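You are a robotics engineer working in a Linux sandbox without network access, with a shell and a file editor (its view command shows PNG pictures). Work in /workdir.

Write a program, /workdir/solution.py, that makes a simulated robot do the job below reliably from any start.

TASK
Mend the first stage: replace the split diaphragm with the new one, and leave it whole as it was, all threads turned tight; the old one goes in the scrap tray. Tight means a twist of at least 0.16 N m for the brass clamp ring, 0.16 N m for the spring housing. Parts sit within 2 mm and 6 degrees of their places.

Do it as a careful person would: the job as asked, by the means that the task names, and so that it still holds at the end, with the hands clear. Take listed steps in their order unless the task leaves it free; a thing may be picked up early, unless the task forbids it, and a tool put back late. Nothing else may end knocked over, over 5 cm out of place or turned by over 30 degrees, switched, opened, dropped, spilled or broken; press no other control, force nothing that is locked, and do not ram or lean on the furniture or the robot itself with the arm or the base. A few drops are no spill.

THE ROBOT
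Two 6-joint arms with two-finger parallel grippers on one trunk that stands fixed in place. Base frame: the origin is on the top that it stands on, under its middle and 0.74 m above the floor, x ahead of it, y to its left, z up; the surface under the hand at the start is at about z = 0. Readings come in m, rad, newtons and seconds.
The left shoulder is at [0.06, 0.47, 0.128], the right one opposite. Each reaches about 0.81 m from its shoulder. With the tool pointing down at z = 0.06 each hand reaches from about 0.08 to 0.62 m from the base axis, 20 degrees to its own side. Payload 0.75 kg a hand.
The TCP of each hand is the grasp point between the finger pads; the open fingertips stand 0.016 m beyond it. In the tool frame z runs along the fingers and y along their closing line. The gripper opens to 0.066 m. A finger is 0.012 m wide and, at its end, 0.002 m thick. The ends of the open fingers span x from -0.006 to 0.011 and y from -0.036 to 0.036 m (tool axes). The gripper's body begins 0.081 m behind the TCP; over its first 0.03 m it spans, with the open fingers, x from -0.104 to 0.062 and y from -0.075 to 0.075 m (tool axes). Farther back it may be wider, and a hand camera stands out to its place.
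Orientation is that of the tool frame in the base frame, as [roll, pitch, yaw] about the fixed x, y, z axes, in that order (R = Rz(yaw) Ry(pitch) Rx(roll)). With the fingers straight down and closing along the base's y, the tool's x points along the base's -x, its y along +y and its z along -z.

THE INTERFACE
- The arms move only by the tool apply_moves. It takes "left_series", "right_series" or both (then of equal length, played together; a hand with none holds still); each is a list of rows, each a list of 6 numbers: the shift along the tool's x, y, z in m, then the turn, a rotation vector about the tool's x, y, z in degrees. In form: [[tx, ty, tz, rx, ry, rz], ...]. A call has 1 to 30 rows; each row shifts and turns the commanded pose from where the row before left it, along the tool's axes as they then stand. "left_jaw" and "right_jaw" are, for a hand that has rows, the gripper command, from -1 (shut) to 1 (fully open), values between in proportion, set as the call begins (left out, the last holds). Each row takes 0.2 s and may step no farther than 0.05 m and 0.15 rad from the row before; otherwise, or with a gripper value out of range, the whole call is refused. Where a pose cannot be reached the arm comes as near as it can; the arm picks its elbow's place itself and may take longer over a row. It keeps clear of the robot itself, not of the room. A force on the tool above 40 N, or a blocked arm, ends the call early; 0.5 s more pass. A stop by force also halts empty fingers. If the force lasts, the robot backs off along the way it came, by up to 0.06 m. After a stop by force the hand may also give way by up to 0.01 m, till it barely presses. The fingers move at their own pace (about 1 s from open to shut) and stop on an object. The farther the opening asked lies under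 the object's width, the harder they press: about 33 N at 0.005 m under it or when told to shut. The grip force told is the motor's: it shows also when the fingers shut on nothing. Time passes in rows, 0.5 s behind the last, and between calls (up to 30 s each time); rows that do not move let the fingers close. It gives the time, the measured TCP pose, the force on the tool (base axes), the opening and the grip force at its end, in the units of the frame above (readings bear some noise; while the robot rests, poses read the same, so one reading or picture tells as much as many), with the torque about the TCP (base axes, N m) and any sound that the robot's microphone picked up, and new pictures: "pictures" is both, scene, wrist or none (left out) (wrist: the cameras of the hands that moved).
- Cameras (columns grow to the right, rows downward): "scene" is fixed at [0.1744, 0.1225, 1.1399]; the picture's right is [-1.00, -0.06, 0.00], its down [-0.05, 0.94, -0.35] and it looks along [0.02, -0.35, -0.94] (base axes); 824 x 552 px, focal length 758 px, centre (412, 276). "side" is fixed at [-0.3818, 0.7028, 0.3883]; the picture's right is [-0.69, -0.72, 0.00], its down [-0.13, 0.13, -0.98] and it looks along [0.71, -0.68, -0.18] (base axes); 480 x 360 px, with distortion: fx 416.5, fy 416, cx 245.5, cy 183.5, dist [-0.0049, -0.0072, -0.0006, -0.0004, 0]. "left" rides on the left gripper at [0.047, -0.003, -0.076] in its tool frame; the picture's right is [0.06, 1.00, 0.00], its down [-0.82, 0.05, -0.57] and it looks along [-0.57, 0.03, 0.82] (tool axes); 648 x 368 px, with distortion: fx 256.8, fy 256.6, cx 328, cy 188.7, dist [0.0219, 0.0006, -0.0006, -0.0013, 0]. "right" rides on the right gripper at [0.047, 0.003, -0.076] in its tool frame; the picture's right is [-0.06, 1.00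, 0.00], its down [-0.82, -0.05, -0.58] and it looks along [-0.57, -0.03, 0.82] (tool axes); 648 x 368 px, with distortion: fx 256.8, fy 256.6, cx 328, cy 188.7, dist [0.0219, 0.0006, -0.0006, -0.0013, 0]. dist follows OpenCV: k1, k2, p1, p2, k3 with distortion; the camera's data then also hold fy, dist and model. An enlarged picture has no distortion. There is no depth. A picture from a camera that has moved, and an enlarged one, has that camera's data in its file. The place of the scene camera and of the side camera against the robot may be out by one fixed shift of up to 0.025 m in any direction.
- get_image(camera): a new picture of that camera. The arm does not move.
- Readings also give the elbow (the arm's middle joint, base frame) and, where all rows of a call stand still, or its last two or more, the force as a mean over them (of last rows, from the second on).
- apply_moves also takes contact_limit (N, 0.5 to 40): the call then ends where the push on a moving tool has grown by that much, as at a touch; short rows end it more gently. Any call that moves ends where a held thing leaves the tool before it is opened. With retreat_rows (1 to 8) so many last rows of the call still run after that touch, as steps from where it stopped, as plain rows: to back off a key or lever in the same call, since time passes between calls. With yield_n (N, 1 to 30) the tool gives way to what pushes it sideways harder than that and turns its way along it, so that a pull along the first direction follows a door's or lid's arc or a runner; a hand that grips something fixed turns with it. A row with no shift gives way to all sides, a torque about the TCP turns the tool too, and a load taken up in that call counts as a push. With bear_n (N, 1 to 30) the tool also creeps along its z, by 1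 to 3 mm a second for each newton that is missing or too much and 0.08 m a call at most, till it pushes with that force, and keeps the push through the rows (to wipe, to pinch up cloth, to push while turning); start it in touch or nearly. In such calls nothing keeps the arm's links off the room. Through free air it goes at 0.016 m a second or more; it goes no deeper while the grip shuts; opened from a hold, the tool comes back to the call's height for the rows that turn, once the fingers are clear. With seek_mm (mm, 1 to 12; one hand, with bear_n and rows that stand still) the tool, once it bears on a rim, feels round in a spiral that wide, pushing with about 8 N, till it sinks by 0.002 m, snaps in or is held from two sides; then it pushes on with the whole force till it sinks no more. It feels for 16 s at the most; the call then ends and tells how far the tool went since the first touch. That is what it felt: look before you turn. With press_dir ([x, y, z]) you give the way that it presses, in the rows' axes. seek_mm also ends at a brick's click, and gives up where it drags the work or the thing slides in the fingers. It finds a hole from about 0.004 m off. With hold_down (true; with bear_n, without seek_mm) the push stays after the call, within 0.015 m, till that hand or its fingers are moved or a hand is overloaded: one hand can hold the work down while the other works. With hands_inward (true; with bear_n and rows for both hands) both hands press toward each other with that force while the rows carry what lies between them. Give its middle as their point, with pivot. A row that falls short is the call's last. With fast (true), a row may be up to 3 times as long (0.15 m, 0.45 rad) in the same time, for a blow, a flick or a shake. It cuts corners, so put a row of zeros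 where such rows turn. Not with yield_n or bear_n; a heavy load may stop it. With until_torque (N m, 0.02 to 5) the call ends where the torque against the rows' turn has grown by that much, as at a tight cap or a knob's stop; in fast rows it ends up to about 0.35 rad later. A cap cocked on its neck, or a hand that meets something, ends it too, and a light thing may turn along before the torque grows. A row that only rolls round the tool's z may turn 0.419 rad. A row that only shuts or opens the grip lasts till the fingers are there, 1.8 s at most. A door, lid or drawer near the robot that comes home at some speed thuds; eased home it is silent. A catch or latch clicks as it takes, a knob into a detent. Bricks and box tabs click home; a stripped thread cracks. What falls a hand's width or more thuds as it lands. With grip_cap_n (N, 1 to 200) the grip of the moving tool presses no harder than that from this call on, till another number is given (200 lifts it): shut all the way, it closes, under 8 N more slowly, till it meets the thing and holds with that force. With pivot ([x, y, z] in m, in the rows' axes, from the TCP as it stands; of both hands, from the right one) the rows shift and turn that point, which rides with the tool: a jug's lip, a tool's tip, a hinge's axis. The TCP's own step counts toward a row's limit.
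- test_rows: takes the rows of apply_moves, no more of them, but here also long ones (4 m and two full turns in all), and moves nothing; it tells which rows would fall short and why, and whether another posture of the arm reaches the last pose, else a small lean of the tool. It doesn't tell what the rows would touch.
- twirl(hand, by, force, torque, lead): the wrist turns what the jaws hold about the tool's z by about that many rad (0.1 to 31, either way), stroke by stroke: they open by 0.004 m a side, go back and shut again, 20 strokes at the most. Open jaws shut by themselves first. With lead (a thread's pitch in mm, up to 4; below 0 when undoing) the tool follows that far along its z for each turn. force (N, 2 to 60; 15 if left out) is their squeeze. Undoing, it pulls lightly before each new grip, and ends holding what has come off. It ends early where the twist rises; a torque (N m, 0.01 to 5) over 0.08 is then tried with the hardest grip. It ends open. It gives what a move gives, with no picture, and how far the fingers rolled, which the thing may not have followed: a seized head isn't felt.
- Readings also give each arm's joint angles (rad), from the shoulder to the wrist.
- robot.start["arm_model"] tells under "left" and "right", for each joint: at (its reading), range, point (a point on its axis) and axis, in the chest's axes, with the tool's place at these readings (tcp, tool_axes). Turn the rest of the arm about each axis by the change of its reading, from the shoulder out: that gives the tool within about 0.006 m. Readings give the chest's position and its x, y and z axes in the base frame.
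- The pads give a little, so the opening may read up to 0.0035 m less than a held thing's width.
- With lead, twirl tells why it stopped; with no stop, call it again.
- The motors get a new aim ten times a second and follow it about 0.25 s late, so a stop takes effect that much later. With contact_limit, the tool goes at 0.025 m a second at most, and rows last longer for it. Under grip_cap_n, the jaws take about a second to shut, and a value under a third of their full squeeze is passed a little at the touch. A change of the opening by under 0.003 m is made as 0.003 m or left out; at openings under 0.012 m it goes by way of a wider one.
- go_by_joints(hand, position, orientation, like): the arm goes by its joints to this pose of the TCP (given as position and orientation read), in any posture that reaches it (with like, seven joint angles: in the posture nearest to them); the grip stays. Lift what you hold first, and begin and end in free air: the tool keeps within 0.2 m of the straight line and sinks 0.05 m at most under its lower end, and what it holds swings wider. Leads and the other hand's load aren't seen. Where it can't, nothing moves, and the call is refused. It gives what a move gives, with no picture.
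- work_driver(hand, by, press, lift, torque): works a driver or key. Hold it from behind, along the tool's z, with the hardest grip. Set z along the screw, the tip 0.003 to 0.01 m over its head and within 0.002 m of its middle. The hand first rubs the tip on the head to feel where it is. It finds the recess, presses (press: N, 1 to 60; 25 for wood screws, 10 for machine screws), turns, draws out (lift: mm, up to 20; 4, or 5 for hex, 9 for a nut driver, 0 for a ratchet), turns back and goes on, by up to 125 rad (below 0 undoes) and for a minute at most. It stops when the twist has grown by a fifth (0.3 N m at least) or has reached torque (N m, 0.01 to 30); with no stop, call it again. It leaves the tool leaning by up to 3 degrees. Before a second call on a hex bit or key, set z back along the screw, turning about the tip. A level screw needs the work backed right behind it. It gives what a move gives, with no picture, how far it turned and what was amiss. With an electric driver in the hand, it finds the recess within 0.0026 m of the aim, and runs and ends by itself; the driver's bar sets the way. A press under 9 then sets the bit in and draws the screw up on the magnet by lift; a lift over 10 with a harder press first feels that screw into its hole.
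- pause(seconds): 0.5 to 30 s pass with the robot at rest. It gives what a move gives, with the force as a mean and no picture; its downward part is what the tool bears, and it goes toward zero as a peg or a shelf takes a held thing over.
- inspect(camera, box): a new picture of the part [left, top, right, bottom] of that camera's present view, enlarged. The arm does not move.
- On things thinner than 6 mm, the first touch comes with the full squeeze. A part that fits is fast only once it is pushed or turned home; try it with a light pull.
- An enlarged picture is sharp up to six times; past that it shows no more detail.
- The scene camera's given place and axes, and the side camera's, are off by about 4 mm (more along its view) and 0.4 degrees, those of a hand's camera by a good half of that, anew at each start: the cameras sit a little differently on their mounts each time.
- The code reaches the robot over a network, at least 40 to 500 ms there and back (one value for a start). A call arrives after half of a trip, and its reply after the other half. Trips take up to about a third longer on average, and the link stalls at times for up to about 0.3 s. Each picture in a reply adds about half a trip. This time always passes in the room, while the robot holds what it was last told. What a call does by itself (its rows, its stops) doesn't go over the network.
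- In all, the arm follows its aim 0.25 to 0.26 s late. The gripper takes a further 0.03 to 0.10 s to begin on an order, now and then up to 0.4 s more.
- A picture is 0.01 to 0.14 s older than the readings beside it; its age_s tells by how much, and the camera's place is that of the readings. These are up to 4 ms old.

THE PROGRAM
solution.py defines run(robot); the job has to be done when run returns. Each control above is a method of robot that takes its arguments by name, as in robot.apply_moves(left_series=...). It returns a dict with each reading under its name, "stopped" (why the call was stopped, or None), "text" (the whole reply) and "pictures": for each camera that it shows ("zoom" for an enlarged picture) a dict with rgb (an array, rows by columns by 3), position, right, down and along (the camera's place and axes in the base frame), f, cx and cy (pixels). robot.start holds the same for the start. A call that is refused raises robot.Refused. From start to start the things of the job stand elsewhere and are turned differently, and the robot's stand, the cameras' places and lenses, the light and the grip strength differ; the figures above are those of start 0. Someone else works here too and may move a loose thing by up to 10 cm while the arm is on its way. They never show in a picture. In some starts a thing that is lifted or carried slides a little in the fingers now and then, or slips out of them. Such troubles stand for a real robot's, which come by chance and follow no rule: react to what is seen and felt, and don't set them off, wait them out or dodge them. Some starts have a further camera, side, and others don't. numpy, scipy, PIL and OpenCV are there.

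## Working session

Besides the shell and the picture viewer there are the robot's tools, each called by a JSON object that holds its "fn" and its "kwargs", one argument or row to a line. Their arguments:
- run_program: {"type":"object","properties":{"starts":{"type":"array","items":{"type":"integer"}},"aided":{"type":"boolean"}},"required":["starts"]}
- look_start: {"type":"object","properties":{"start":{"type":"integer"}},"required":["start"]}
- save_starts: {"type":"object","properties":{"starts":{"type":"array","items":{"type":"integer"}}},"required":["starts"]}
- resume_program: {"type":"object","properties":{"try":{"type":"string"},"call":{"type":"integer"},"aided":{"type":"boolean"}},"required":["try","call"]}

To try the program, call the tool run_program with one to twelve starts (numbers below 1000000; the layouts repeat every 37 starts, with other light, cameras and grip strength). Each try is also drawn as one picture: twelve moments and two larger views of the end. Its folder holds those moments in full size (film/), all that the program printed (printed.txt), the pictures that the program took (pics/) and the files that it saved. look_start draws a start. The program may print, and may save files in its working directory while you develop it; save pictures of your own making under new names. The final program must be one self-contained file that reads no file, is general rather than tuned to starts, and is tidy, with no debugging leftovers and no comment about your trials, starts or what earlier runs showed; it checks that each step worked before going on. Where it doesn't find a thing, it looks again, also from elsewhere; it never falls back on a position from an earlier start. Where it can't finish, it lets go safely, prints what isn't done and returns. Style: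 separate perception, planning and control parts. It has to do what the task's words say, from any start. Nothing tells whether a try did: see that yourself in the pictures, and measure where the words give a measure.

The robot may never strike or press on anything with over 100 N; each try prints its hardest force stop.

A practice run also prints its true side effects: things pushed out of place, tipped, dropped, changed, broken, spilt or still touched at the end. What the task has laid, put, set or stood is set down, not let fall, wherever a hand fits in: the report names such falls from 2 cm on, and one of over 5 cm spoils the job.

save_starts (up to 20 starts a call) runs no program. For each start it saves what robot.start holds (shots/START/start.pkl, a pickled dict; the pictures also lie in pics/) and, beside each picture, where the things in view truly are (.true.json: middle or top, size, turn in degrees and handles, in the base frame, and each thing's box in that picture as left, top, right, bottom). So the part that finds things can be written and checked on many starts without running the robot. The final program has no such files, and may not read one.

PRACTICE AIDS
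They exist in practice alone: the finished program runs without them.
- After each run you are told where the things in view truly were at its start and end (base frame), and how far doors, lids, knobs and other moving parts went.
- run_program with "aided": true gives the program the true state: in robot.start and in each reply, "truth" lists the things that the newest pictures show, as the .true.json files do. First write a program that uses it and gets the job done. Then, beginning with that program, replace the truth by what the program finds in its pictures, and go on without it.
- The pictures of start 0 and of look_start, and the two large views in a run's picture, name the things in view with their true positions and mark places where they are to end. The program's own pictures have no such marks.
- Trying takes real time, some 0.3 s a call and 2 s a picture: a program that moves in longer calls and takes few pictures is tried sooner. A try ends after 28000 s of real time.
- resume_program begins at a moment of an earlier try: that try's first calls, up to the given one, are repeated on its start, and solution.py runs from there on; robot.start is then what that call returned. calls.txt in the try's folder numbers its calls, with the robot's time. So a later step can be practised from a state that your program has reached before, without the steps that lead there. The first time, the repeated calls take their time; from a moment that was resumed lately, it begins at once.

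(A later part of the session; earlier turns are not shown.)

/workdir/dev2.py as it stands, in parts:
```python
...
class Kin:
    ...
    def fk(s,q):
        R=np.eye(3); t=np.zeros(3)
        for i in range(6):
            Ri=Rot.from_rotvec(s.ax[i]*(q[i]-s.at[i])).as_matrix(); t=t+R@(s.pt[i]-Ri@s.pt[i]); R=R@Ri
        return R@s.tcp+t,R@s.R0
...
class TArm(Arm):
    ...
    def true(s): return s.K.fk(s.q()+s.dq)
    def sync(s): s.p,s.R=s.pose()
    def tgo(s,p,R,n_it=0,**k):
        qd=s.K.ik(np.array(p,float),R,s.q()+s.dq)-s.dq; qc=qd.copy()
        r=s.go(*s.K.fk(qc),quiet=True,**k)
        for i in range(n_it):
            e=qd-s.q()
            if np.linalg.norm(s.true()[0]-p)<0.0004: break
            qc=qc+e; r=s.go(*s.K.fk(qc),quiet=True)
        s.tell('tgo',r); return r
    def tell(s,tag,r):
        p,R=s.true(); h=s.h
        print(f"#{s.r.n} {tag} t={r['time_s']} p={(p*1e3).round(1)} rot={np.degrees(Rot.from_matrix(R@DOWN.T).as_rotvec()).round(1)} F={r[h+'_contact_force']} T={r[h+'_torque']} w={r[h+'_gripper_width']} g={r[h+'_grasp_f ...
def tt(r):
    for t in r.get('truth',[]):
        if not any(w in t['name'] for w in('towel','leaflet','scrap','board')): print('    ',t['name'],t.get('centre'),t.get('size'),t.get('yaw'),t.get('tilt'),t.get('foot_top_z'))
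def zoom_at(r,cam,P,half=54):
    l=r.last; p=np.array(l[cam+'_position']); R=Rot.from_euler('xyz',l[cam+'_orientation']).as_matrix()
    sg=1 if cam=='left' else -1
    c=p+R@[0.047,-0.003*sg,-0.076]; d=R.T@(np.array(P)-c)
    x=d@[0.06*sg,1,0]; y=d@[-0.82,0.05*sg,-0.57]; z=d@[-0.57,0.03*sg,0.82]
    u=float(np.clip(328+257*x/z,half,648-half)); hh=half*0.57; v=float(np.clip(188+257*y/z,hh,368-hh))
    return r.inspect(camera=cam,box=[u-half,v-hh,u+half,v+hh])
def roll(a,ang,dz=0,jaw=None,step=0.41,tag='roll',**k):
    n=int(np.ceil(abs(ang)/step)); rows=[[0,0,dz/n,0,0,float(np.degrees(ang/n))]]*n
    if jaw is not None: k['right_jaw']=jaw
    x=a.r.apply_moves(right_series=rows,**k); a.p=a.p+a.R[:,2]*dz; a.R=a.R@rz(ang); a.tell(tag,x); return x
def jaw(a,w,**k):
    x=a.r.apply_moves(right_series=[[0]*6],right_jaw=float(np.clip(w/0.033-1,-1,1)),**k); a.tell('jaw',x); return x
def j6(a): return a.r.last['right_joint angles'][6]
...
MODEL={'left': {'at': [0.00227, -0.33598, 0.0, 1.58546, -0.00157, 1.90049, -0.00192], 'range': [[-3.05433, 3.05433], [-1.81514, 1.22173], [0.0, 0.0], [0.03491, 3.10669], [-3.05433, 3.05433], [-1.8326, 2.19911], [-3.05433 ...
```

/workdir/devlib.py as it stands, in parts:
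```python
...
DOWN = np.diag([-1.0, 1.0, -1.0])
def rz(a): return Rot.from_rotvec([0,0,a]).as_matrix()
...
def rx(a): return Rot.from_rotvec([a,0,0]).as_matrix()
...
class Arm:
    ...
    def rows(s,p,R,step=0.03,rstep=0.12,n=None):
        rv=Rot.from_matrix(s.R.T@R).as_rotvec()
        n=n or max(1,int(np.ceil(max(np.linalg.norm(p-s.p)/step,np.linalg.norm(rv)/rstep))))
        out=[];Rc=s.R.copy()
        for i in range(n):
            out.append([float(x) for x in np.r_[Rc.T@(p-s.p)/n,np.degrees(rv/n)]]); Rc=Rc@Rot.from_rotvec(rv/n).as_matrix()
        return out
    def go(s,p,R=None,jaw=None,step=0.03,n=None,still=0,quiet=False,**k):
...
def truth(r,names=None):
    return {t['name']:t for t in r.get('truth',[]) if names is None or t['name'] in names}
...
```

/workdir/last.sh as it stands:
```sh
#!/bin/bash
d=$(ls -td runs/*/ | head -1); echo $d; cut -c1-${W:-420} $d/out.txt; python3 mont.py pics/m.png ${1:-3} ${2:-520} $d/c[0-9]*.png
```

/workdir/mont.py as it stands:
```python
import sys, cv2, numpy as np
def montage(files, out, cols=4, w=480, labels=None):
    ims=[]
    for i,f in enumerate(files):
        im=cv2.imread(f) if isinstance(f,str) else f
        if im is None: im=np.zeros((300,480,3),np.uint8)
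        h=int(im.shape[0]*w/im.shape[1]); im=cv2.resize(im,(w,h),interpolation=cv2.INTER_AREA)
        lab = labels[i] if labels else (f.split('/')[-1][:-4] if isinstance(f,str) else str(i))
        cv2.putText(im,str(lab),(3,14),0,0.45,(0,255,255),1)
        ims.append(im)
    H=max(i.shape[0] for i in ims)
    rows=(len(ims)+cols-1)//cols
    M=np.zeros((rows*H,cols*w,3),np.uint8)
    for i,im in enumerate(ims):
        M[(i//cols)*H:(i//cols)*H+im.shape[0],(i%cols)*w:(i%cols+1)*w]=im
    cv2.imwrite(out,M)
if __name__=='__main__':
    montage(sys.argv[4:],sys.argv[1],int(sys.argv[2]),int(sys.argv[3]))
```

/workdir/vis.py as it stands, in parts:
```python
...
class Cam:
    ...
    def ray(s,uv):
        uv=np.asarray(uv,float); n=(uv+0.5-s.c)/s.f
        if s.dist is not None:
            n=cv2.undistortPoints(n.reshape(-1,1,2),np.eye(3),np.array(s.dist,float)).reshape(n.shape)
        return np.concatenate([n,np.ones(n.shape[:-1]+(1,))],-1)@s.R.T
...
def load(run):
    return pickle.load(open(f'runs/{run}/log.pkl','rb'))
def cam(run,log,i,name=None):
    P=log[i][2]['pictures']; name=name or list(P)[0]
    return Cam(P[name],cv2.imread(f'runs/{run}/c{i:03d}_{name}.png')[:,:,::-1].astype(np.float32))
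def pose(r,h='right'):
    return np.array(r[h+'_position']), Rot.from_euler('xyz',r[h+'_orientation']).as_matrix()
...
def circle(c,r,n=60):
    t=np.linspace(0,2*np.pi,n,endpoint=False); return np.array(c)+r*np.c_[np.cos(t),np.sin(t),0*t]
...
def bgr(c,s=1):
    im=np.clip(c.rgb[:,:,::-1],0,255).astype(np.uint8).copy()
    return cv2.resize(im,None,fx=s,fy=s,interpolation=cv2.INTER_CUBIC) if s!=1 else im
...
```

View /workdir/pics/m.png

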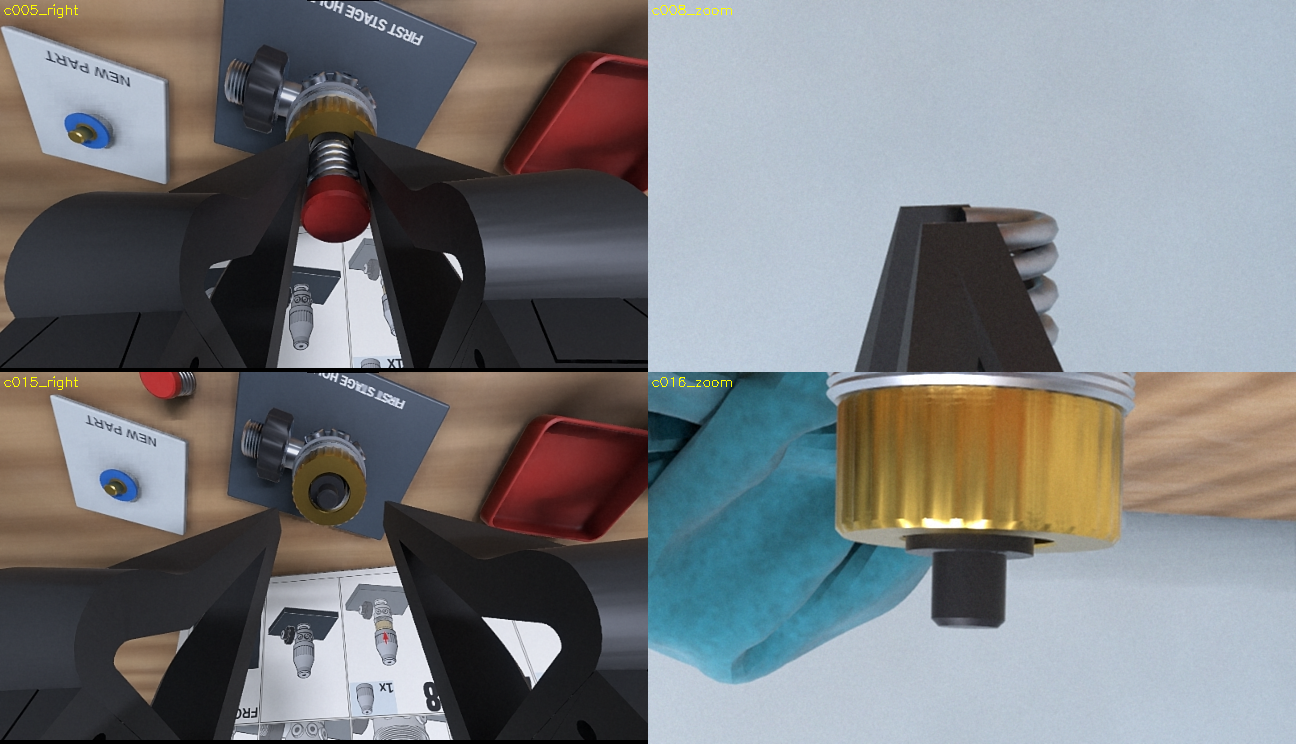

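```bash
cd /workdir; tail -1 runs/009_start0/calls.txt
cat > e7.py <<'EOF'
def main(r):
    a=TArm(r,[-1.08,0.09,-0.07,2.46,-0.44,-1.22]); C=np.array([0.2668,-0.3185,0])
    def look():
        a.tgo(C+[0,0,0.16],DOWN); a.tgo(C+[0,0.02,0.16],rx(0.9)@DOWN); p,R=a.true(); zoom_at(r,'left',p+R[:,2]*0.02,45); a.tgo(C+[0,0,0.16],DOWN)
    def pick(ztip,w):
        jaw(a,w); a.tgo(C+[0,0,ztip+0.016],DOWN,2); jaw(a,0); a.tgo(C+[0,0,ztip+0.036],DOWN,step=0.007); look()
    def park(xy,h,w):
        a.tgo([*xy,0.16],DOWN); a.tgo([*xy,h+0.016+0.004],DOWN); a.tgo([*xy,h+0.016-0.02],DOWN,step=0.003,contact_limit=4); a.sync(); jaw(a,w); a.tgo([*xy,0.16],DOWN)
        tt(a.tgo(C+[0,0,0.14],DOWN,pictures='wrist')); zoom_at(r,'right',C+[0,0,0.09],54)
    pick(0.105,0.03); park((0.21,-0.17),0.009,0.03)
    jaw(a,0.05); a.tgo(C+[0,0,0.087+0.016],DOWN,2); a.tgo(C+[0,0,0.087+0.016],DOWN)
    for i in range(6):
        roll(a,2.9-j6(a),tag='back'); jaw(a,0); roll(a,-5.8,-0.0012,tag='undo'); tt(zoom_at(r,'left',C+[0,0,0.09],54)) if i>0 else 0
        if i>=1:
            z0=a.true()[0][2]; x=a.go(a.p+[0,0,0.006],quiet=True,n=2); a.tell('pull',x)
            if a.true()[0][2]-z0>0.0017: break
            a.go(a.p-[0,0,0.006],quiet=True)
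        jaw(a,0.05)
    a.tgo(C+[0,0,0.15],a.true()[1],step=0.008); roll(a,0.62-j6(a)); look(); park((0.21,-0.10),0.003,0.05)
    zoom_at(r,'left',C+[0,0,0.09],40)
EOF
cat devlib.py dev2.py e7.py > solution.py
```

```text
61 100.1 s inspect
```

{"fn": "resume_program", "kwargs": {
  "try": "009_start0",
  "call": 61,
  "aided": true
}}

```text
start 0: the program ran to its end; ended at 210 s after 75 calls; force stops 3, the hardest at 42 N; side effects: none; picture: runs/010_start0/film.png
truly, at the start (base frame, m): first stage body middle [0.273, -0.318, 0.045], turned -115.0 degrees; new diaphragm middle [0.281, -0.492, 0.023], turned -112.0 degrees; spring housing middle [0.273, -0.318, 0.108], turned -115.0 degrees; reducer scrap top [0.303, -0.118, 0.004], turned -102.0 degrees; orange towel middle [0.248, 0.31, 0.019], its own corners [[0.218, 0.262, 0.003], [0.162, 0.346, 0.003], [0.197, 0.359, 0.04], [0.371, 0.225, 0.003]], 36% lying open; first stage leaflet middle [0.485, -0.27, 0.133], turned -87.0 degrees; new part board middle [0.278, -0.49, 0.009], turned -112.0 degrees
truly, at the end (base frame, m): first stage body middle [0.264, -0.264, 0.045], turned -108.0 degrees; new diaphragm middle [0.281, -0.492, 0.023], turned -112.0 degrees; white thrust ring middle [0.264, -0.264, 0.092], turned -109.0 degrees; black spring pad middle [0.198, -0.15, 0.009], turned -86.0 degrees; main spring middle [0.213, -0.42, 0.014], turned -112.0 degrees; red spring guide middle [0.214, -0.42, 0.03], turned -112.0 degrees; brass clamp ring middle [0.264, -0.264, 0.093], turned -106.0 degrees; spring housing middle [0.16, -0.239, 0.036], turned -82.0 degrees; split diaphragm middle [0.264, -0.264, 0.091], turned -109.0 degrees; reducer scrap top [0.306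, -0.107, 0.004], turned -105.0 degrees; scrap tray middle [0.306, -0.107, 0.011], turned -105.0 degrees; first stage leaflet middle [0.485, -0.27, 0.133], turned -87.0 degrees; new part board middle [0.278, -0.49, 0.009], turned -112.0 degrees; orange towel middle [0.248, 0.31, 0.019], its own corners [[0.218, 0.262, 0.003], [0.162, 0.346, 0.003], [0.197, 0.359, 0.04], [0.371, 0.225, 0.003]], 36% lying open
```

```bash
cd /workdir; W=150 ./last.sh 3 600 | grep -v -e 'new dia' -e housing -e spring -e ' tgo' -e back
```

```text
runs/010_start0/
#1 jaw t=101.1 p=[ 266.4 -317.9  152. ] rot=[ 0.   0.  -0.2] F=[0.5, -1.1, 3.4] T=[-0.07, 0.15, 0.01] w=0.0304 g=0.2 stop=None 
#5 jaw t=104.9 p=[ 267.4 -319.2  119.2] rot=[-0.3 -0.1  0.2] F=[1.2, 0.9, 4.3] T=[-0.1, 0.25, -0.04] w=0.0087 g=33.1 stop=None 
#14 jaw t=117.2 p=[ 215.7 -170.    31.3] rot=[ 1.2 -1.1 -0.3] F=[0.3, -11.1, 21.6] T=[1.12, 0.32, 0.09] w=0.0284 g=0.1 stop=None 
     first stage body [0.266, -0.319, 0.045] [0.144, 0.116, 0.09] -111.0 0 [0.0, 0.09]
     white thrust ring [0.266, -0.32, 0.092] [0.025, 0.025, 0.008] -112.0 0 [0.088, 0.096]
     brass clamp ring [0.266, -0.319, 0.091] [0.038, 0.038, 0.018] -111.0 0 [0.082, 0.1]
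     split diaphragm [0.265, -0.32, 0.091] [0.026, 0.026, 0.013] -111.0 0 [0.085, 0.098]
#18 jaw t=122.4 p=[ 264.6 -320.3  124.8] rot=[-2.9  2.   0.5] F=[-1.0, -0.2, -0.8] T=[-0.09, -0.02, 0.01] w=0.0499 g=0.1 stop=None 
#24 jaw t=129.2 p=[ 265.6 -323.    92.3] rot=[  -2.5   -2.  -127.9] F=[0.5, 1.0, 2.7] T=[0.08, -0.15, -0.01] w=0.0412 g=33.5 stop=None 
#25 undo t=131.4 p=[ 269.  -318.8   93.7] rot=[-1.4  0.6 13.6] F=[-1.2, 0.1, -0.5] T=[-0.12, 0.08, 0.04] w=0.0 g=25.5 stop=stopped in row 7 (right han
#26 jaw t=132.8 p=[ 268.9 -318.5   93.7] rot=[-1.3  0.7 13.5] F=[-1.6, 0.2, -0.9] T=[-0.05, -0.04, 0.07] w=0.0502 g=0.2 stop=None 
#28 jaw t=136.2 p=[ 269.3 -320.    94.3] rot=[  -1.3   -1.6 -128.7] F=[-0.5, -1.8, -1.5] T=[0.01, -0.12, 0.07] w=0.0 g=23.2 stop=None 
#29 undo t=139.8 p=[ 268.9 -319.5   94.5] rot=[  -1.2   -2.  -156.9] F=[-0.1, -0.5, -0.3] T=[-0.1, 0.07, 0.0] w=0.0 g=22.9 stop=None 
     first stage body [0.239, -0.281, 0.045] [0.144, 0.116, 0.09] -104.0 0 [0.0, 0.09]
     white thrust ring [0.239, -0.28, 0.092] [0.025, 0.025, 0.008] -104.0 0 [0.088, 0.096]
     brass clamp ring [0.239, -0.281, 0.091] [0.038, 0.038, 0.018] -104.0 0 [0.082, 0.1]
     split diaphragm [0.239, -0.281, 0.091] [0.026, 0.026, 0.013] -104.0 0 [0.085, 0.098]
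#31 pull t=140.9 p=[ 267.4 -320.2   95.2] rot=[  -2.    -2.3 -156.5] F=[-1.5, -1.0, -6.1] T=[0.14, -0.28, 0.01] w=0.0 g=23.0 stop=None 
#33 jaw t=143.5 p=[ 272.4 -325.1   96.1] rot=[  -1.    -3.1 -155.9] F=[1.2, -10.8, 6.1] T=[0.53, 0.05, 0.2] w=0.0478 g=0.1 stop=None 
#35 jaw t=148.5 p=[ 268.  -319.4   95.9] rot=[  -1.5   -1.2 -128.6] F=[-1.4, -1.1, 0.4] T=[-0.08, 0.0, 0.01] w=0.0 g=24.6 stop=None 
#36 undo t=152.1 p=[ 268.3 -319.7   96.2] rot=[  -1.2   -1.9 -157.2] F=[-2.9, -2.1, -0.3] T=[-0.05, -0.03, 0.01] w=0.0 g=24.7 stop=None 
     first stage body [0.256, -0.268, 0.045] [0.144, 0.116, 0.09] -103.0 0 [0.0, 0.09]
     white thrust ring [0.256, -0.267, 0.092] [0.025, 0.025, 0.008] -102.0 0 [0.088, 0.096]
     brass clamp ring [0.256, -0.268, 0.091] [0.038, 0.038, 0.018] -87.0 0 [0.082, 0.1]
     split diaphragm [0.256, -0.268, 0.091] [0.026, 0.026, 0.013] -102.0 0 [0.085, 0.098]
#38 pull t=153.2 p=[ 267.  -320.6   97.1] rot=[  -1.9   -2.4 -156.7] F=[-2.4, -1.8, -6.1] T=[0.13, -0.3, 0.01] w=0.0 g=24.8 stop=None 
#40 jaw t=155.3 p=[ 269.5 -320.7   97.6] rot=[  -1.1   -2.1 -156.6] F=[-1.8, -7.1, 4.1] T=[0.46, -0.15, 0.08] w=0.0487 g=0.1 stop=None 
#42 jaw t=160.3 p=[ 269.  -318.5   97.4] rot=[  -1.2   -1.2 -127.9] F=[-1.9, -1.1, 1.0] T=[-0.05, -0.03, -0.02] w=0.0 g=24.3 stop=None 
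#43 undo t=164.0 p=[ 268.8 -319.1   97.7] rot=[  -1.2   -1.9 -156.2] F=[-2.3, -1.1, -1.8] T=[0.14, -0.14, -0.04] w=0.0 g=24.5 stop=None 
     first stage body [0.256, -0.268, 0.045] [0.144, 0.116, 0.09] -103.0 0 [0.0, 0.09]
     white thrust ring [0.256, -0.267, 0.092] [0.025, 0.025, 0.008] -102.0 0 [0.088, 0.096]
     brass clamp ring [0.256, -0.268, 0.092] [0.038, 0.038, 0.018] -7.0 0 [0.083, 0.1]
     split diaphragm [0.256, -0.268, 0.091] [0.026, 0.026, 0.013] -102.0 0 [0.085, 0.098]
#45 pull t=165.1 p=[ 267.1 -320.4   98.7] rot=[  -2.2   -2.3 -155.6] F=[-1.2, -1.9, -7.1] T=[0.16, -0.21, 0.06] w=0.0 g=24.1 stop=None 
#47 jaw t=167.3 p=[ 270.7 -319.7   98.8] rot=[  -0.9   -2.  -155.7] F=[4.2, -1.2, 6.4] T=[0.32, 0.18, -0.04] w=0.0496 g=0.1 stop=None 
#49 jaw t=172.3 p=[ 269.5 -318.3   98.6] rot=[  -1.2   -1.2 -128. ] F=[1.0, 1.1, 1.2] T=[-0.06, 0.0, 0.03] w=0.0 g=25.4 stop=None 
#50 undo t=176.1 p=[ 269.1 -318.8   98.7] rot=[  -1.1   -1.9 -156.2] F=[1.6, 0.4, -1.0] T=[0.07, -0.16, -0.05] w=0.0 g=25.7 stop=None 
     first stage body [0.256, -0.268, 0.045] [0.144, 0.116, 0.09] -103.0 0 [0.0, 0.09]
     white thrust ring [0.256, -0.267, 0.092] [0.025, 0.025, 0.008] -102.0 0 [0.088, 0.096]
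     brass clamp ring [0.256, -0.268, 0.092] [0.038, 0.038, 0.018] 95.0 0 [0.083, 0.101]
     split diaphragm [0.256, -0.268, 0.091] [0.026, 0.026, 0.013] -102.0 0 [0.085, 0.098]
#52 pull t=177.2 p=[ 267.  -320.3   99.8] rot=[  -2.3   -2.3 -156. ] F=[-1.3, -1.3, -6.0] T=[0.12, -0.26, 0.0] w=0.0 g=25.9 stop=None 
#54 jaw t=179.6 p=[ 270.5 -320.   100.2] rot=[  -1.    -2.1 -156. ] F=[1.8, -2.5, 3.4] T=[0.29, -0.01, -0.04] w=0.049 g=0.2 stop=None 
#56 jaw t=184.5 p=[ 268.8 -318.6   99.4] rot=[  -1.5   -1.3 -127.7] F=[0.1, 1.2, 1.5] T=[-0.09, 0.02, 0.01] w=0.0 g=24.0 stop=None 
#57 undo t=188.2 p=[ 269.1 -318.9   99.5] rot=[  -1.1   -2.  -156.1] F=[2.0, -1.3, -1.5] T=[0.1, -0.12, -0.04] w=0.0 g=24.7 stop=None 
     first stage body [0.256, -0.268, 0.045] [0.144, 0.116, 0.09] -103.0 0 [0.0, 0.09]
     white thrust ring [0.256, -0.267, 0.092] [0.025, 0.025, 0.008] -102.0 0 [0.088, 0.096]
     brass clamp ring [0.256, -0.268, 0.092] [0.038, 0.038, 0.018] 166.0 0 [0.083, 0.101]
     split diaphragm [0.256, -0.268, 0.091] [0.026, 0.026, 0.013] -102.0 0 [0.085, 0.098]
#59 pull t=189.3 p=[ 267.3 -320.3  101.1] rot=[  -2.2   -2.4 -155.7] F=[-2.3, -1.9, -5.8] T=[0.13, -0.28, 0.03] w=0.0 g=24.0 stop=None 
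#61 jaw t=192.0 p=[ 270.2 -319.8  101.3] rot=[  -1.3   -2.1 -155.8] F=[-0.2, -3.2, 3.1] T=[0.32, -0.11, 0.03] w=0.0499 g=0.1 stop=None 
#63 roll t=195.4 p=[ 267.6 -319.7  101.5] rot=[-2.3  0.8  5.3] F=[0.6, -0.8, 2.2] T=[-0.09, 0.13, 0.11] w=0.0499 g=0.0 stop=None 
#71 jaw t=206.7 p=[ 202.6 -157.4   39.5] rot=[-0.1 -2.   7. ] F=[-4.3, -6.1, 33.3] T=[1.12, 0.42, 0.02] w=0.0473 g=0.1 stop=None stops so far: 1, the 
     first stage body [0.264, -0.264, 0.045] [0.144, 0.116, 0.09] -108.0 0 [0.0, 0.09]
     white thrust ring [0.264, -0.264, 0.092] [0.025, 0.025, 0.008] -109.0 0 [0.088, 0.096]
     brass clamp ring [0.264, -0.264, 0.093] [0.038, 0.038, 0.018] -106.0 0 [0.084, 0.102]
     split diaphragm [0.264, -0.264, 0.091] [0.026, 0.026, 0.013] -109.0 0 [0.085, 0.098]
```

View /workdir/pics/m.png

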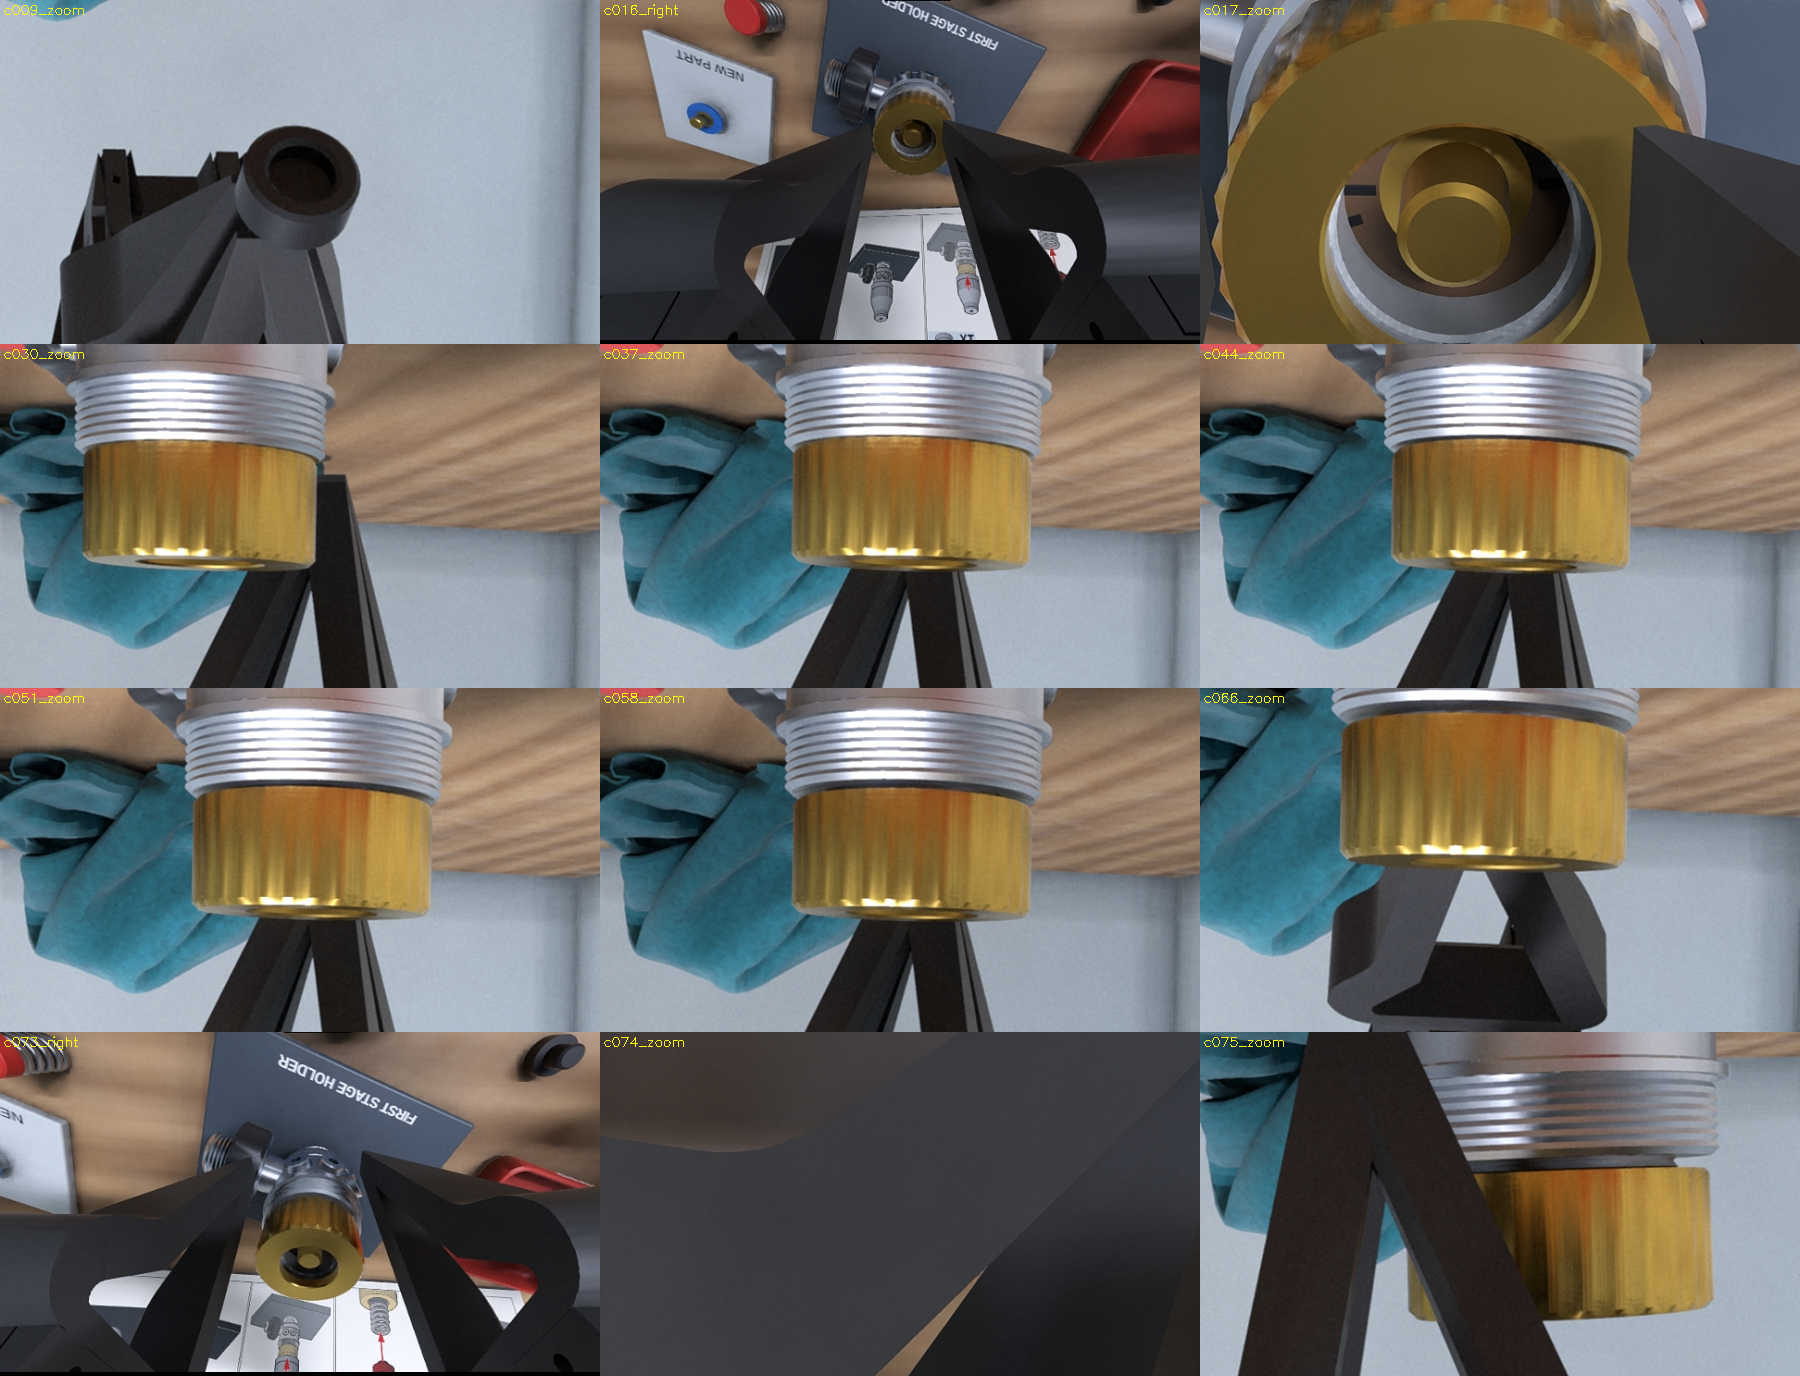

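```bash
cd /workdir; grep -E '^#(10|11|12|13|14|15|16|21|69|70) ' runs/010_start0/out.txt | cut -c1-700; python3 - <<'EOF'
from vis import *
L=load('004_start0'); i=3; C=cam('004_start0',L,i); p,R=pose(L[i][2])
d=bgr(C)[110:200,215:440]; 
L2=load('004_start0'); z=cam('004_start0',L2,29); 
cv2.imwrite('pics/d.png',np.hstack([cv2.resize(d,(900,360),interpolation=cv2.INTER_CUBIC),bgr(z)[:360]]))
for uv,y in (((243,137),-.033),((249,160),-.033),((419.5,127.5),.033),((416,151),.033)):
    o=R.T@(C.p-p); dd=R.T@C.ray(uv); print(uv,(o+dd*(y-o[1])/dd[1])*1e3,(o+dd*(0.016-o[2])/dd[2])*1e3)
print(R.T@(C.p-p), (R.T@C.R).T)
EOF
ls runs/010_start0/film
```

```text
#10 tgo t=111.5 p=[ 265.9 -320.4  154.5] rot=[-0.2  0.1  0.3] F=[-5.2, -4.9, -4.6] T=[0.22, -0.19, 0.0] w=0.0087 g=32.9 stop=None 
#11 tgo t=113.3 p=[ 210.  -173.6  153. ] rot=[-0.6  0.2  0.1] F=[-3.7, -7.3, -3.8] T=[0.28, -0.12, 0.05] w=0.0087 g=32.9 stop=None 
#12 tgo t=114.9 p=[ 214.4 -163.3   41.3] rot=[ 1.9 -1.  -0.4] F=[2.2, 0.4, 22.0] T=[0.49, 0.42, -0.03] w=0.0087 g=33.0 stop=None 
#13 tgo t=116.1 p=[ 214.8 -162.4   36.4] rot=[ 2.3 -1.3 -0.5] F=[2.0, 0.8, 24.8] T=[0.44, 0.52, -0.09] w=0.0087 g=32.9 stop=None right hand out of reach, approached as far as the arm can: row 3 (row 3: the arm would meet the other arm; short by 0.003 m and 0.0 rad)
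#14 jaw t=117.2 p=[ 215.7 -170.    31.3] rot=[ 1.2 -1.1 -0.3] F=[0.3, -11.1, 21.6] T=[1.12, 0.32, 0.09] w=0.0284 g=0.1 stop=None 
#15 tgo t=118.8 p=[ 208.5 -175.9  130.3] rot=[-4.   2.1  0.3] F=[-1.1, -0.9, -6.0] T=[0.21, -0.14, 0.0] w=0.0299 g=0.1 stop=None 
#16 tgo t=120.8 p=[ 264.6 -320.2  124.8] rot=[-3.   2.   0.5] F=[5.5, 5.2, 0.9] T=[-0.1, 0.16, -0.03] w=0.0299 g=0.1 stop=None 
#21 tgo t=125.0 p=[ 265.3 -319.4   99.5] rot=[-0.2  0.3  0. ] F=[1.9, 1.1, -4.7] T=[0.16, -0.25, 0.04] w=0.0499 g=0.1 stop=None 
#69 tgo t=204.7 p=[ 202.2 -157.    42.2] rot=[ 0.  -2.1  6.8] F=[-3.8, -4.6, 33.8] T=[1.13, 0.09, -0.03] w=0.0438 g=0.0 stop=None right hand out of reach, approached as far as the arm can: row 4 (row 4: the arm would meet the other arm; short by 0.018 m and 0.0 rad) | stops so far: 1, the hardest at 42 N
#70 tgo t=205.7 p=[ 202.1 -156.7   41.1] rot=[ 0.  -1.9  6.9] F=[-5.1, -7.3, 33.6] T=[1.55, 0.24, -0.02] w=0.0438 g=0.1 stop=None right hand out of reach, approached as far as the arm can: row 2 (row 2: the arm would meet the other arm; short by 0.003 m and 0.0 rad) | stops so far: 1, the hardest at 42 N
(243, 137) [  7.0095 -33.      19.1124] [  8.3167 -31.8313  16.    ]
(249, 160) [ -3.1869 -33.      18.8698] [ -1.6702 -31.9196  16.    ]
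(419.5, 127.5) [10.5862 33.     10.1109] [ 8.0988 35.0696 16.    ]
(416, 151) [ 1.519  33.      9.9508] [-1.6786 35.1298 16.    ]
[ 0.047   0.0027 -0.076 ] [[-0.06    0.9982 -0.0014]
 [-0.8169 -0.0499 -0.5747]
 [-0.5737 -0.0334  0.8184]]
00_82s.png
01_87s.png
02_99s.png
03_105s.png
04_119s.png
05_126s.png
06_140s.png
07_148s.png
08_171s.png
09_183s.png
10_205s.png
11_210s.png
```

View /workdir/pics/d.png

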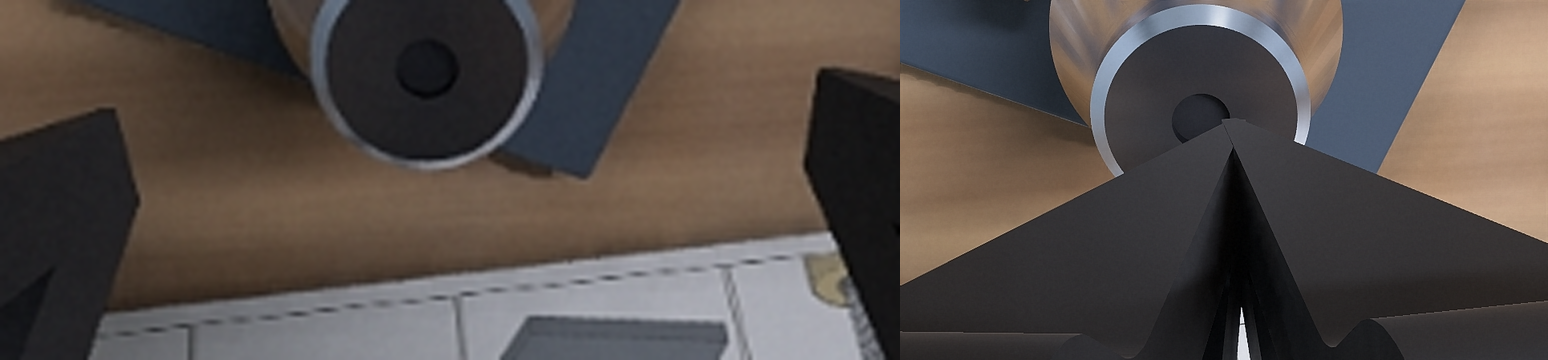

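```bash
cd /workdir
cat > e8.py <<'EOF'
def main(r):
    a=TArm(r,[0]*6); T=truth(r.start); c=np.array(T['spring housing']['centre']); rng=np.random.default_rng(1)
    a.go([c[0]-0.03,c[1],0.21],DOWN,pictures='wrist')
    r.inspect(camera='right',box=[225,110,435,175])
    a.go([c[0]-0.03,c[1],0.21],rz(-1.6)@DOWN,pictures='wrist',step=0.05)
    roll(a,-3.2,pictures='wrist')
    roll(a,1.6)
    W=np.array([5,12,10,4,6,7])*1e-3
    def rows_to(qs):
        out=[]
        for q in qs:
            p,R=a.K.fk(q); out+=a.rows(p,R,n=1); a.p,a.R=p,R
        return out
    a.go([0.24,-0.15,0.20],DOWN); a.go([0.24,-0.15,0.11],DOWN); D=[]
    for i in range(24):
        q=a.q(); A=W*rng.uniform(0.6,2.6,6)*rng.choice([-1,1],6); e=np.sign(A)*np.maximum(abs(A)-W*1.2,0)
        r.apply_moves(right_series=rows_to([q+A,q+A,q+e])); D.append(('pulse',A,a.q()-q))
    for i in range(6):
        qd=a.q()+W*rng.uniform(-1.5,1.5,6); n=1+i%2
        seq=[]
        for k,m in enumerate(np.linspace(2.4 if n==1 else 1.9,0.9,12 if n==1 else 7)): seq+=[qd+W*m*(-1)**k]*n
        r.apply_moves(right_series=rows_to(seq+[qd])); D.append(('dither%d'%n,a.q()-qd,a.pose()[0]-a.K.fk(qd)[0]))
    pickle.dump(D,open('D.pkl','wb'))
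EOF
cat devlib.py dev2.py e8.py > solution.py
```

```text
(no output)
```

{"fn": "run_program", "kwargs": {
  "starts": [3,4,5,7],
  "aided": true
}}

```text
start 3: the program ran to its end; ended at 64 s after 37 calls; force stops 0; side effects: none; picture: runs/011_start3/film.png
truly, at the start (base frame, m): first stage body middle [0.285, -0.335, 0.045], turned -83.0 degrees; new diaphragm middle [0.308, -0.487, 0.023], turned -81.0 degrees; spring housing middle [0.285, -0.335, 0.108], turned -83.0 degrees; reducer scrap top [0.309, -0.126, 0.004], turned -87.0 degrees; first stage leaflet middle [0.506, -0.318, 0.133], turned -85.0 degrees; orange towel middle [0.247, 0.31, 0.019], its own corners [[0.218, 0.262, 0.003], [0.162, 0.346, 0.003], [0.197, 0.359, 0.04], [0.371, 0.226, 0.003]], 36% lying open; new part board middle [0.304, -0.487, 0.009], turned -81.0 degrees; scrap tray middle [0.309, -0.126, 0.011], turned -87.0 degrees
truly, at the end (base frame, m): first stage body middle [0.285, -0.335, 0.045], turned -83.0 degrees; new diaphragm middle [0.308, -0.487, 0.023], turned -81.0 degrees; spring housing middle [0.285, -0.335, 0.108], turned -83.0 degrees; reducer scrap top [0.309, -0.126, 0.004], turned -87.0 degrees; scrap tray middle [0.309, -0.126, 0.011], turned -87.0 degrees; first stage leaflet middle [0.506, -0.318, 0.133], turned -85.0 degrees; new part board middle [0.304, -0.487, 0.009], turned -81.0 degrees; orange towel middle [0.247, 0.31, 0.019], its own corners [[0.218, 0.262, 0.003], [0.162, 0.346, 0.003], [0.197, 0.359, 0.04], [0.371, 0.226, 0.003]], 36% lying open

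start 4: the program ran to its end; ended at 65 s after 37 calls; force stops 0; side effects: none; picture: runs/011_start4/film.png
truly, at the start (base frame, m): first stage body middle [0.268, -0.306, 0.045], turned -88.0 degrees; new diaphragm middle [0.317, -0.534, 0.023], turned -112.0 degrees; spring housing middle [0.268, -0.306, 0.108], turned -88.0 degrees; reducer scrap top [0.315, -0.132, 0.004], turned -84.0 degrees; first stage leaflet middle [0.512, -0.342, 0.133], turned -83.0 degrees; orange towel middle [0.247, 0.31, 0.019], its own corners [[0.218, 0.262, 0.003], [0.162, 0.346, 0.003], [0.197, 0.359, 0.04], [0.371, 0.226, 0.003]], 36% lying open; new part board middle [0.313, -0.533, 0.009], turned -112.0 degrees; scrap tray middle [0.315, -0.132, 0.011], turned -84.0 degrees
truly, at the end (base frame, m): first stage body middle [0.268, -0.306, 0.045], turned -88.0 degrees; new diaphragm middle [0.317, -0.534, 0.023], turned -112.0 degrees; spring housing middle [0.268, -0.306, 0.108], turned -88.0 degrees; reducer scrap top [0.311, -0.135, 0.004], turned -85.0 degrees; scrap tray middle [0.311, -0.135, 0.011], turned -85.0 degrees; first stage leaflet middle [0.512, -0.342, 0.133], turned -83.0 degrees; new part board middle [0.313, -0.533, 0.009], turned -112.0 degrees; orange towel middle [0.247, 0.31, 0.019], its own corners [[0.218, 0.262, 0.003], [0.162, 0.346, 0.003], [0.197, 0.359, 0.04], [0.371, 0.226, 0.003]], 36% lying open

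start 5: the program ran to its end; ended at 72 s after 37 calls; force stops 0; side effects: none; picture: runs/011_start5/film.png
truly, at the start (base frame, m): first stage body middle [0.283, -0.334, 0.045], turned -102.0 degrees; new diaphragm middle [0.271, -0.535, 0.023], turned -109.0 degrees; spring housing middle [0.283, -0.334, 0.108], turned -102.0 degrees; reducer scrap top [0.32, -0.135, 0.004], turned -82.0 degrees; first stage leaflet middle [0.493, -0.335, 0.133], turned -91.0 degrees; orange towel middle [0.247, 0.31, 0.019], its own corners [[0.218, 0.262, 0.003], [0.162, 0.346, 0.003], [0.197, 0.359, 0.04], [0.371, 0.226, 0.003]], 36% lying open; new part board middle [0.268, -0.534, 0.009], turned -109.0 degrees
truly, at the end (base frame, m): first stage body middle [0.283, -0.334, 0.045], turned -102.0 degrees; new diaphragm middle [0.271, -0.535, 0.023], turned -109.0 degrees; spring housing middle [0.283, -0.334, 0.108], turned -102.0 degrees; reducer scrap top [0.32, -0.135, 0.004], turned -82.0 degrees; scrap tray middle [0.32, -0.135, 0.011], turned -82.0 degrees; first stage leaflet middle [0.493, -0.335, 0.133], turned -91.0 degrees; new part board middle [0.268, -0.534, 0.009], turned -109.0 degrees; orange towel middle [0.247, 0.31, 0.019], its own corners [[0.218, 0.262, 0.003], [0.162, 0.346, 0.003], [0.197, 0.359, 0.04], [0.371, 0.226, 0.003]], 36% lying open

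start 7: the program ran to its end; ended at 67 s after 37 calls; force stops 0; side effects: none; picture: runs/011_start7/film.png
truly, at the start (base frame, m): first stage body middle [0.273, -0.298, 0.045], turned -99.0 degrees; new diaphragm middle [0.295, -0.514, 0.023], turned -59.0 degrees; spring housing middle [0.273, -0.298, 0.108], turned -99.0 degrees; reducer scrap top [0.31, -0.14, 0.004], turned -90.0 degrees; first stage leaflet middle [0.483, -0.297, 0.133], turned -95.0 degrees; scrap tray middle [0.31, -0.14, 0.011], turned -90.0 degrees; orange towel middle [0.248, 0.31, 0.019], its own corners [[0.218, 0.262, 0.003], [0.162, 0.346, 0.003], [0.197, 0.359, 0.04], [0.371, 0.225, 0.003]], 36% lying open; new part board middle [0.292, -0.516, 0.009], turned -59.0 degrees
truly, at the end (base frame, m): first stage body middle [0.273, -0.298, 0.045], turned -99.0 degrees; spring housing middle [0.273, -0.298, 0.108], turned -99.0 degrees; reducer scrap top [0.31, -0.14, 0.004], turned -90.0 degrees; scrap tray middle [0.31, -0.14, 0.011], turned -90.0 degrees; first stage leaflet middle [0.483, -0.297, 0.133], turned -95.0 degrees; orange towel middle [0.248, 0.31, 0.019], its own corners [[0.218, 0.262, 0.003], [0.162, 0.346, 0.003], [0.197, 0.359, 0.04], [0.371, 0.225, 0.003]], 36% lying open; new part board middle [0.292, -0.516, 0.009], turned -59.0 degrees
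```

```bash
cd /workdir; ls -ld --time-style=full-iso runs/011*/log.pkl | cut -c30-; python3 - <<'EOF'
import pickle,glob,numpy as np,cv2
np.set_printoptions(precision=1,suppress=True,linewidth=150)
im=np.full((400,1800,3),255,np.uint8); cols=[(255,0,0),(0,160,0),(0,0,255),(0,0,0)]
for k,d in enumerate(sorted(glob.glob('runs/011*'))):
    D=pickle.load(open(d+'/D.pkl','rb'))
    for t,a,b in D:
        if t=='pulse':
            for j in range(6): cv2.circle(im,(int(150+300*j+a[j]*4500),int(200-b[j]*9000)),3,cols[k],-1)
        else: print(t,a*1e3,b*1e3)
for j in range(6):
    cv2.line(im,(300*j,200),(300*j+295,200),(0,0,0)); 
    for s in range(-3,4): cv2.line(im,(150+300*j+45*s,0),(150+300*j+45*s,400),(200,200,200))
for s in (-2,-1,1,2): cv2.line(im,(0,200+90*s),(1800,200+90*s),(200,200,200))
cv2.imwrite('pics/d.png',im)
EOF
```

```text
13 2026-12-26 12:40:36.060902263 +0000 runs/011_start3/log.pkl
99 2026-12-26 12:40:36.415052526 +0000 runs/011_start4/log.pkl
48 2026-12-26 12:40:41.457901823 +0000 runs/011_start5/log.pkl
34 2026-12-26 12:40:38.856122192 +0000 runs/011_start7/log.pkl
dither1 [-0.2 11.5 -3.  -5.5  2.4  3.6] [ 0.9 -0.7 -3.1]
dither2 [-2.3  9.6 -0.8 -4.6  6.  -2.3] [ 0.7 -2.2 -2.9]
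dither1 [-0.   9.9 -1.  -6.8  6.2  3.9] [ 0.4 -1.8 -2.8]
dither2 [ 2.1 10.9  3.4 -5.7  0.9  9.8] [-0.7 -1.7 -4.3]
dither1 [-1.3  9.  -5.8 -6.7  8.2 -0.7] [ 1.5 -1.1 -1.3]
dither2 [ 3.1  7.3  1.4 -3.8  4.3  4.9] [-1.1 -1.1 -2.6]
dither1 [-0.8 13.5 -2.8 -7.3  5.4  3.3] [ 0.9 -1.7 -3.6]
dither2 [ 3.9 12.3 -1.1 -5.8  2.   8.5] [-0.6 -0.5 -3.8]
dither1 [-0.2 11.4  4.8 -8.  -0.6  2.9] [ 0.1 -2.8 -4.8]
dither2 [-2.8 11.6  4.4 -2.4  3.9  1.8] [-0.5 -3.6 -4.6]
dither1 [ 0.1 10.9 -0.5 -7.6  3.2  4.7] [ 0.6 -1.8 -3.3]
dither2 [ 3.1  8.1  4.2 -7.   7.1  6.9] [-1.4 -2.9 -3. ]
dither1 [ 2.   9.8 -1.2 -7.3  5.6  6.4] [ 0.1 -1.4 -2.4]
dither2 [-2.1 13.  -0.4 -3.6  5.4  3.8] [ 0.2 -2.4 -3.8]
dither1 [-3.8 11.   3.4 -7.4  2.4  4. ] [ 1.  -3.5 -3.9]
dither2 [ 0.6  9.7 -0.3 -6.9  7.   6.2] [ 0.1 -2.2 -2.4]
dither1 [-2.6 11.8  0.3 -9.4  5.9  2.9] [ 1.2 -3.2 -3.2]
dither2 [ 1.5 10.8  5.8 -5.   2.7  8.1] [-1.3 -3.1 -4.2]
dither1 [-0.2  9.3  1.8 -7.8 -0.9  5. ] [ 0.9 -1.5 -3.5]
dither2 [ 1.6  9.7 -0.1 -7.9  5.8  8.6] [ 0.1 -1.8 -3. ]
dither1 [ 2.8 10.8 -5.2 -4.9  4.1  3.7] [ 0.2  0.5 -2.4]
dither2 [ 2.1  9.3  4.6 -6.3 -2.2  7.4] [-0.4 -1.5 -4.2]
dither1 [-1.  11.1 -0.  -7.3  3.1  1. ] [ 0.9 -1.9 -3.7]
dither2 [ 2.3 10.9  0.  -3.9  2.8  0.5] [-0.6 -0.9 -3.7]
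```

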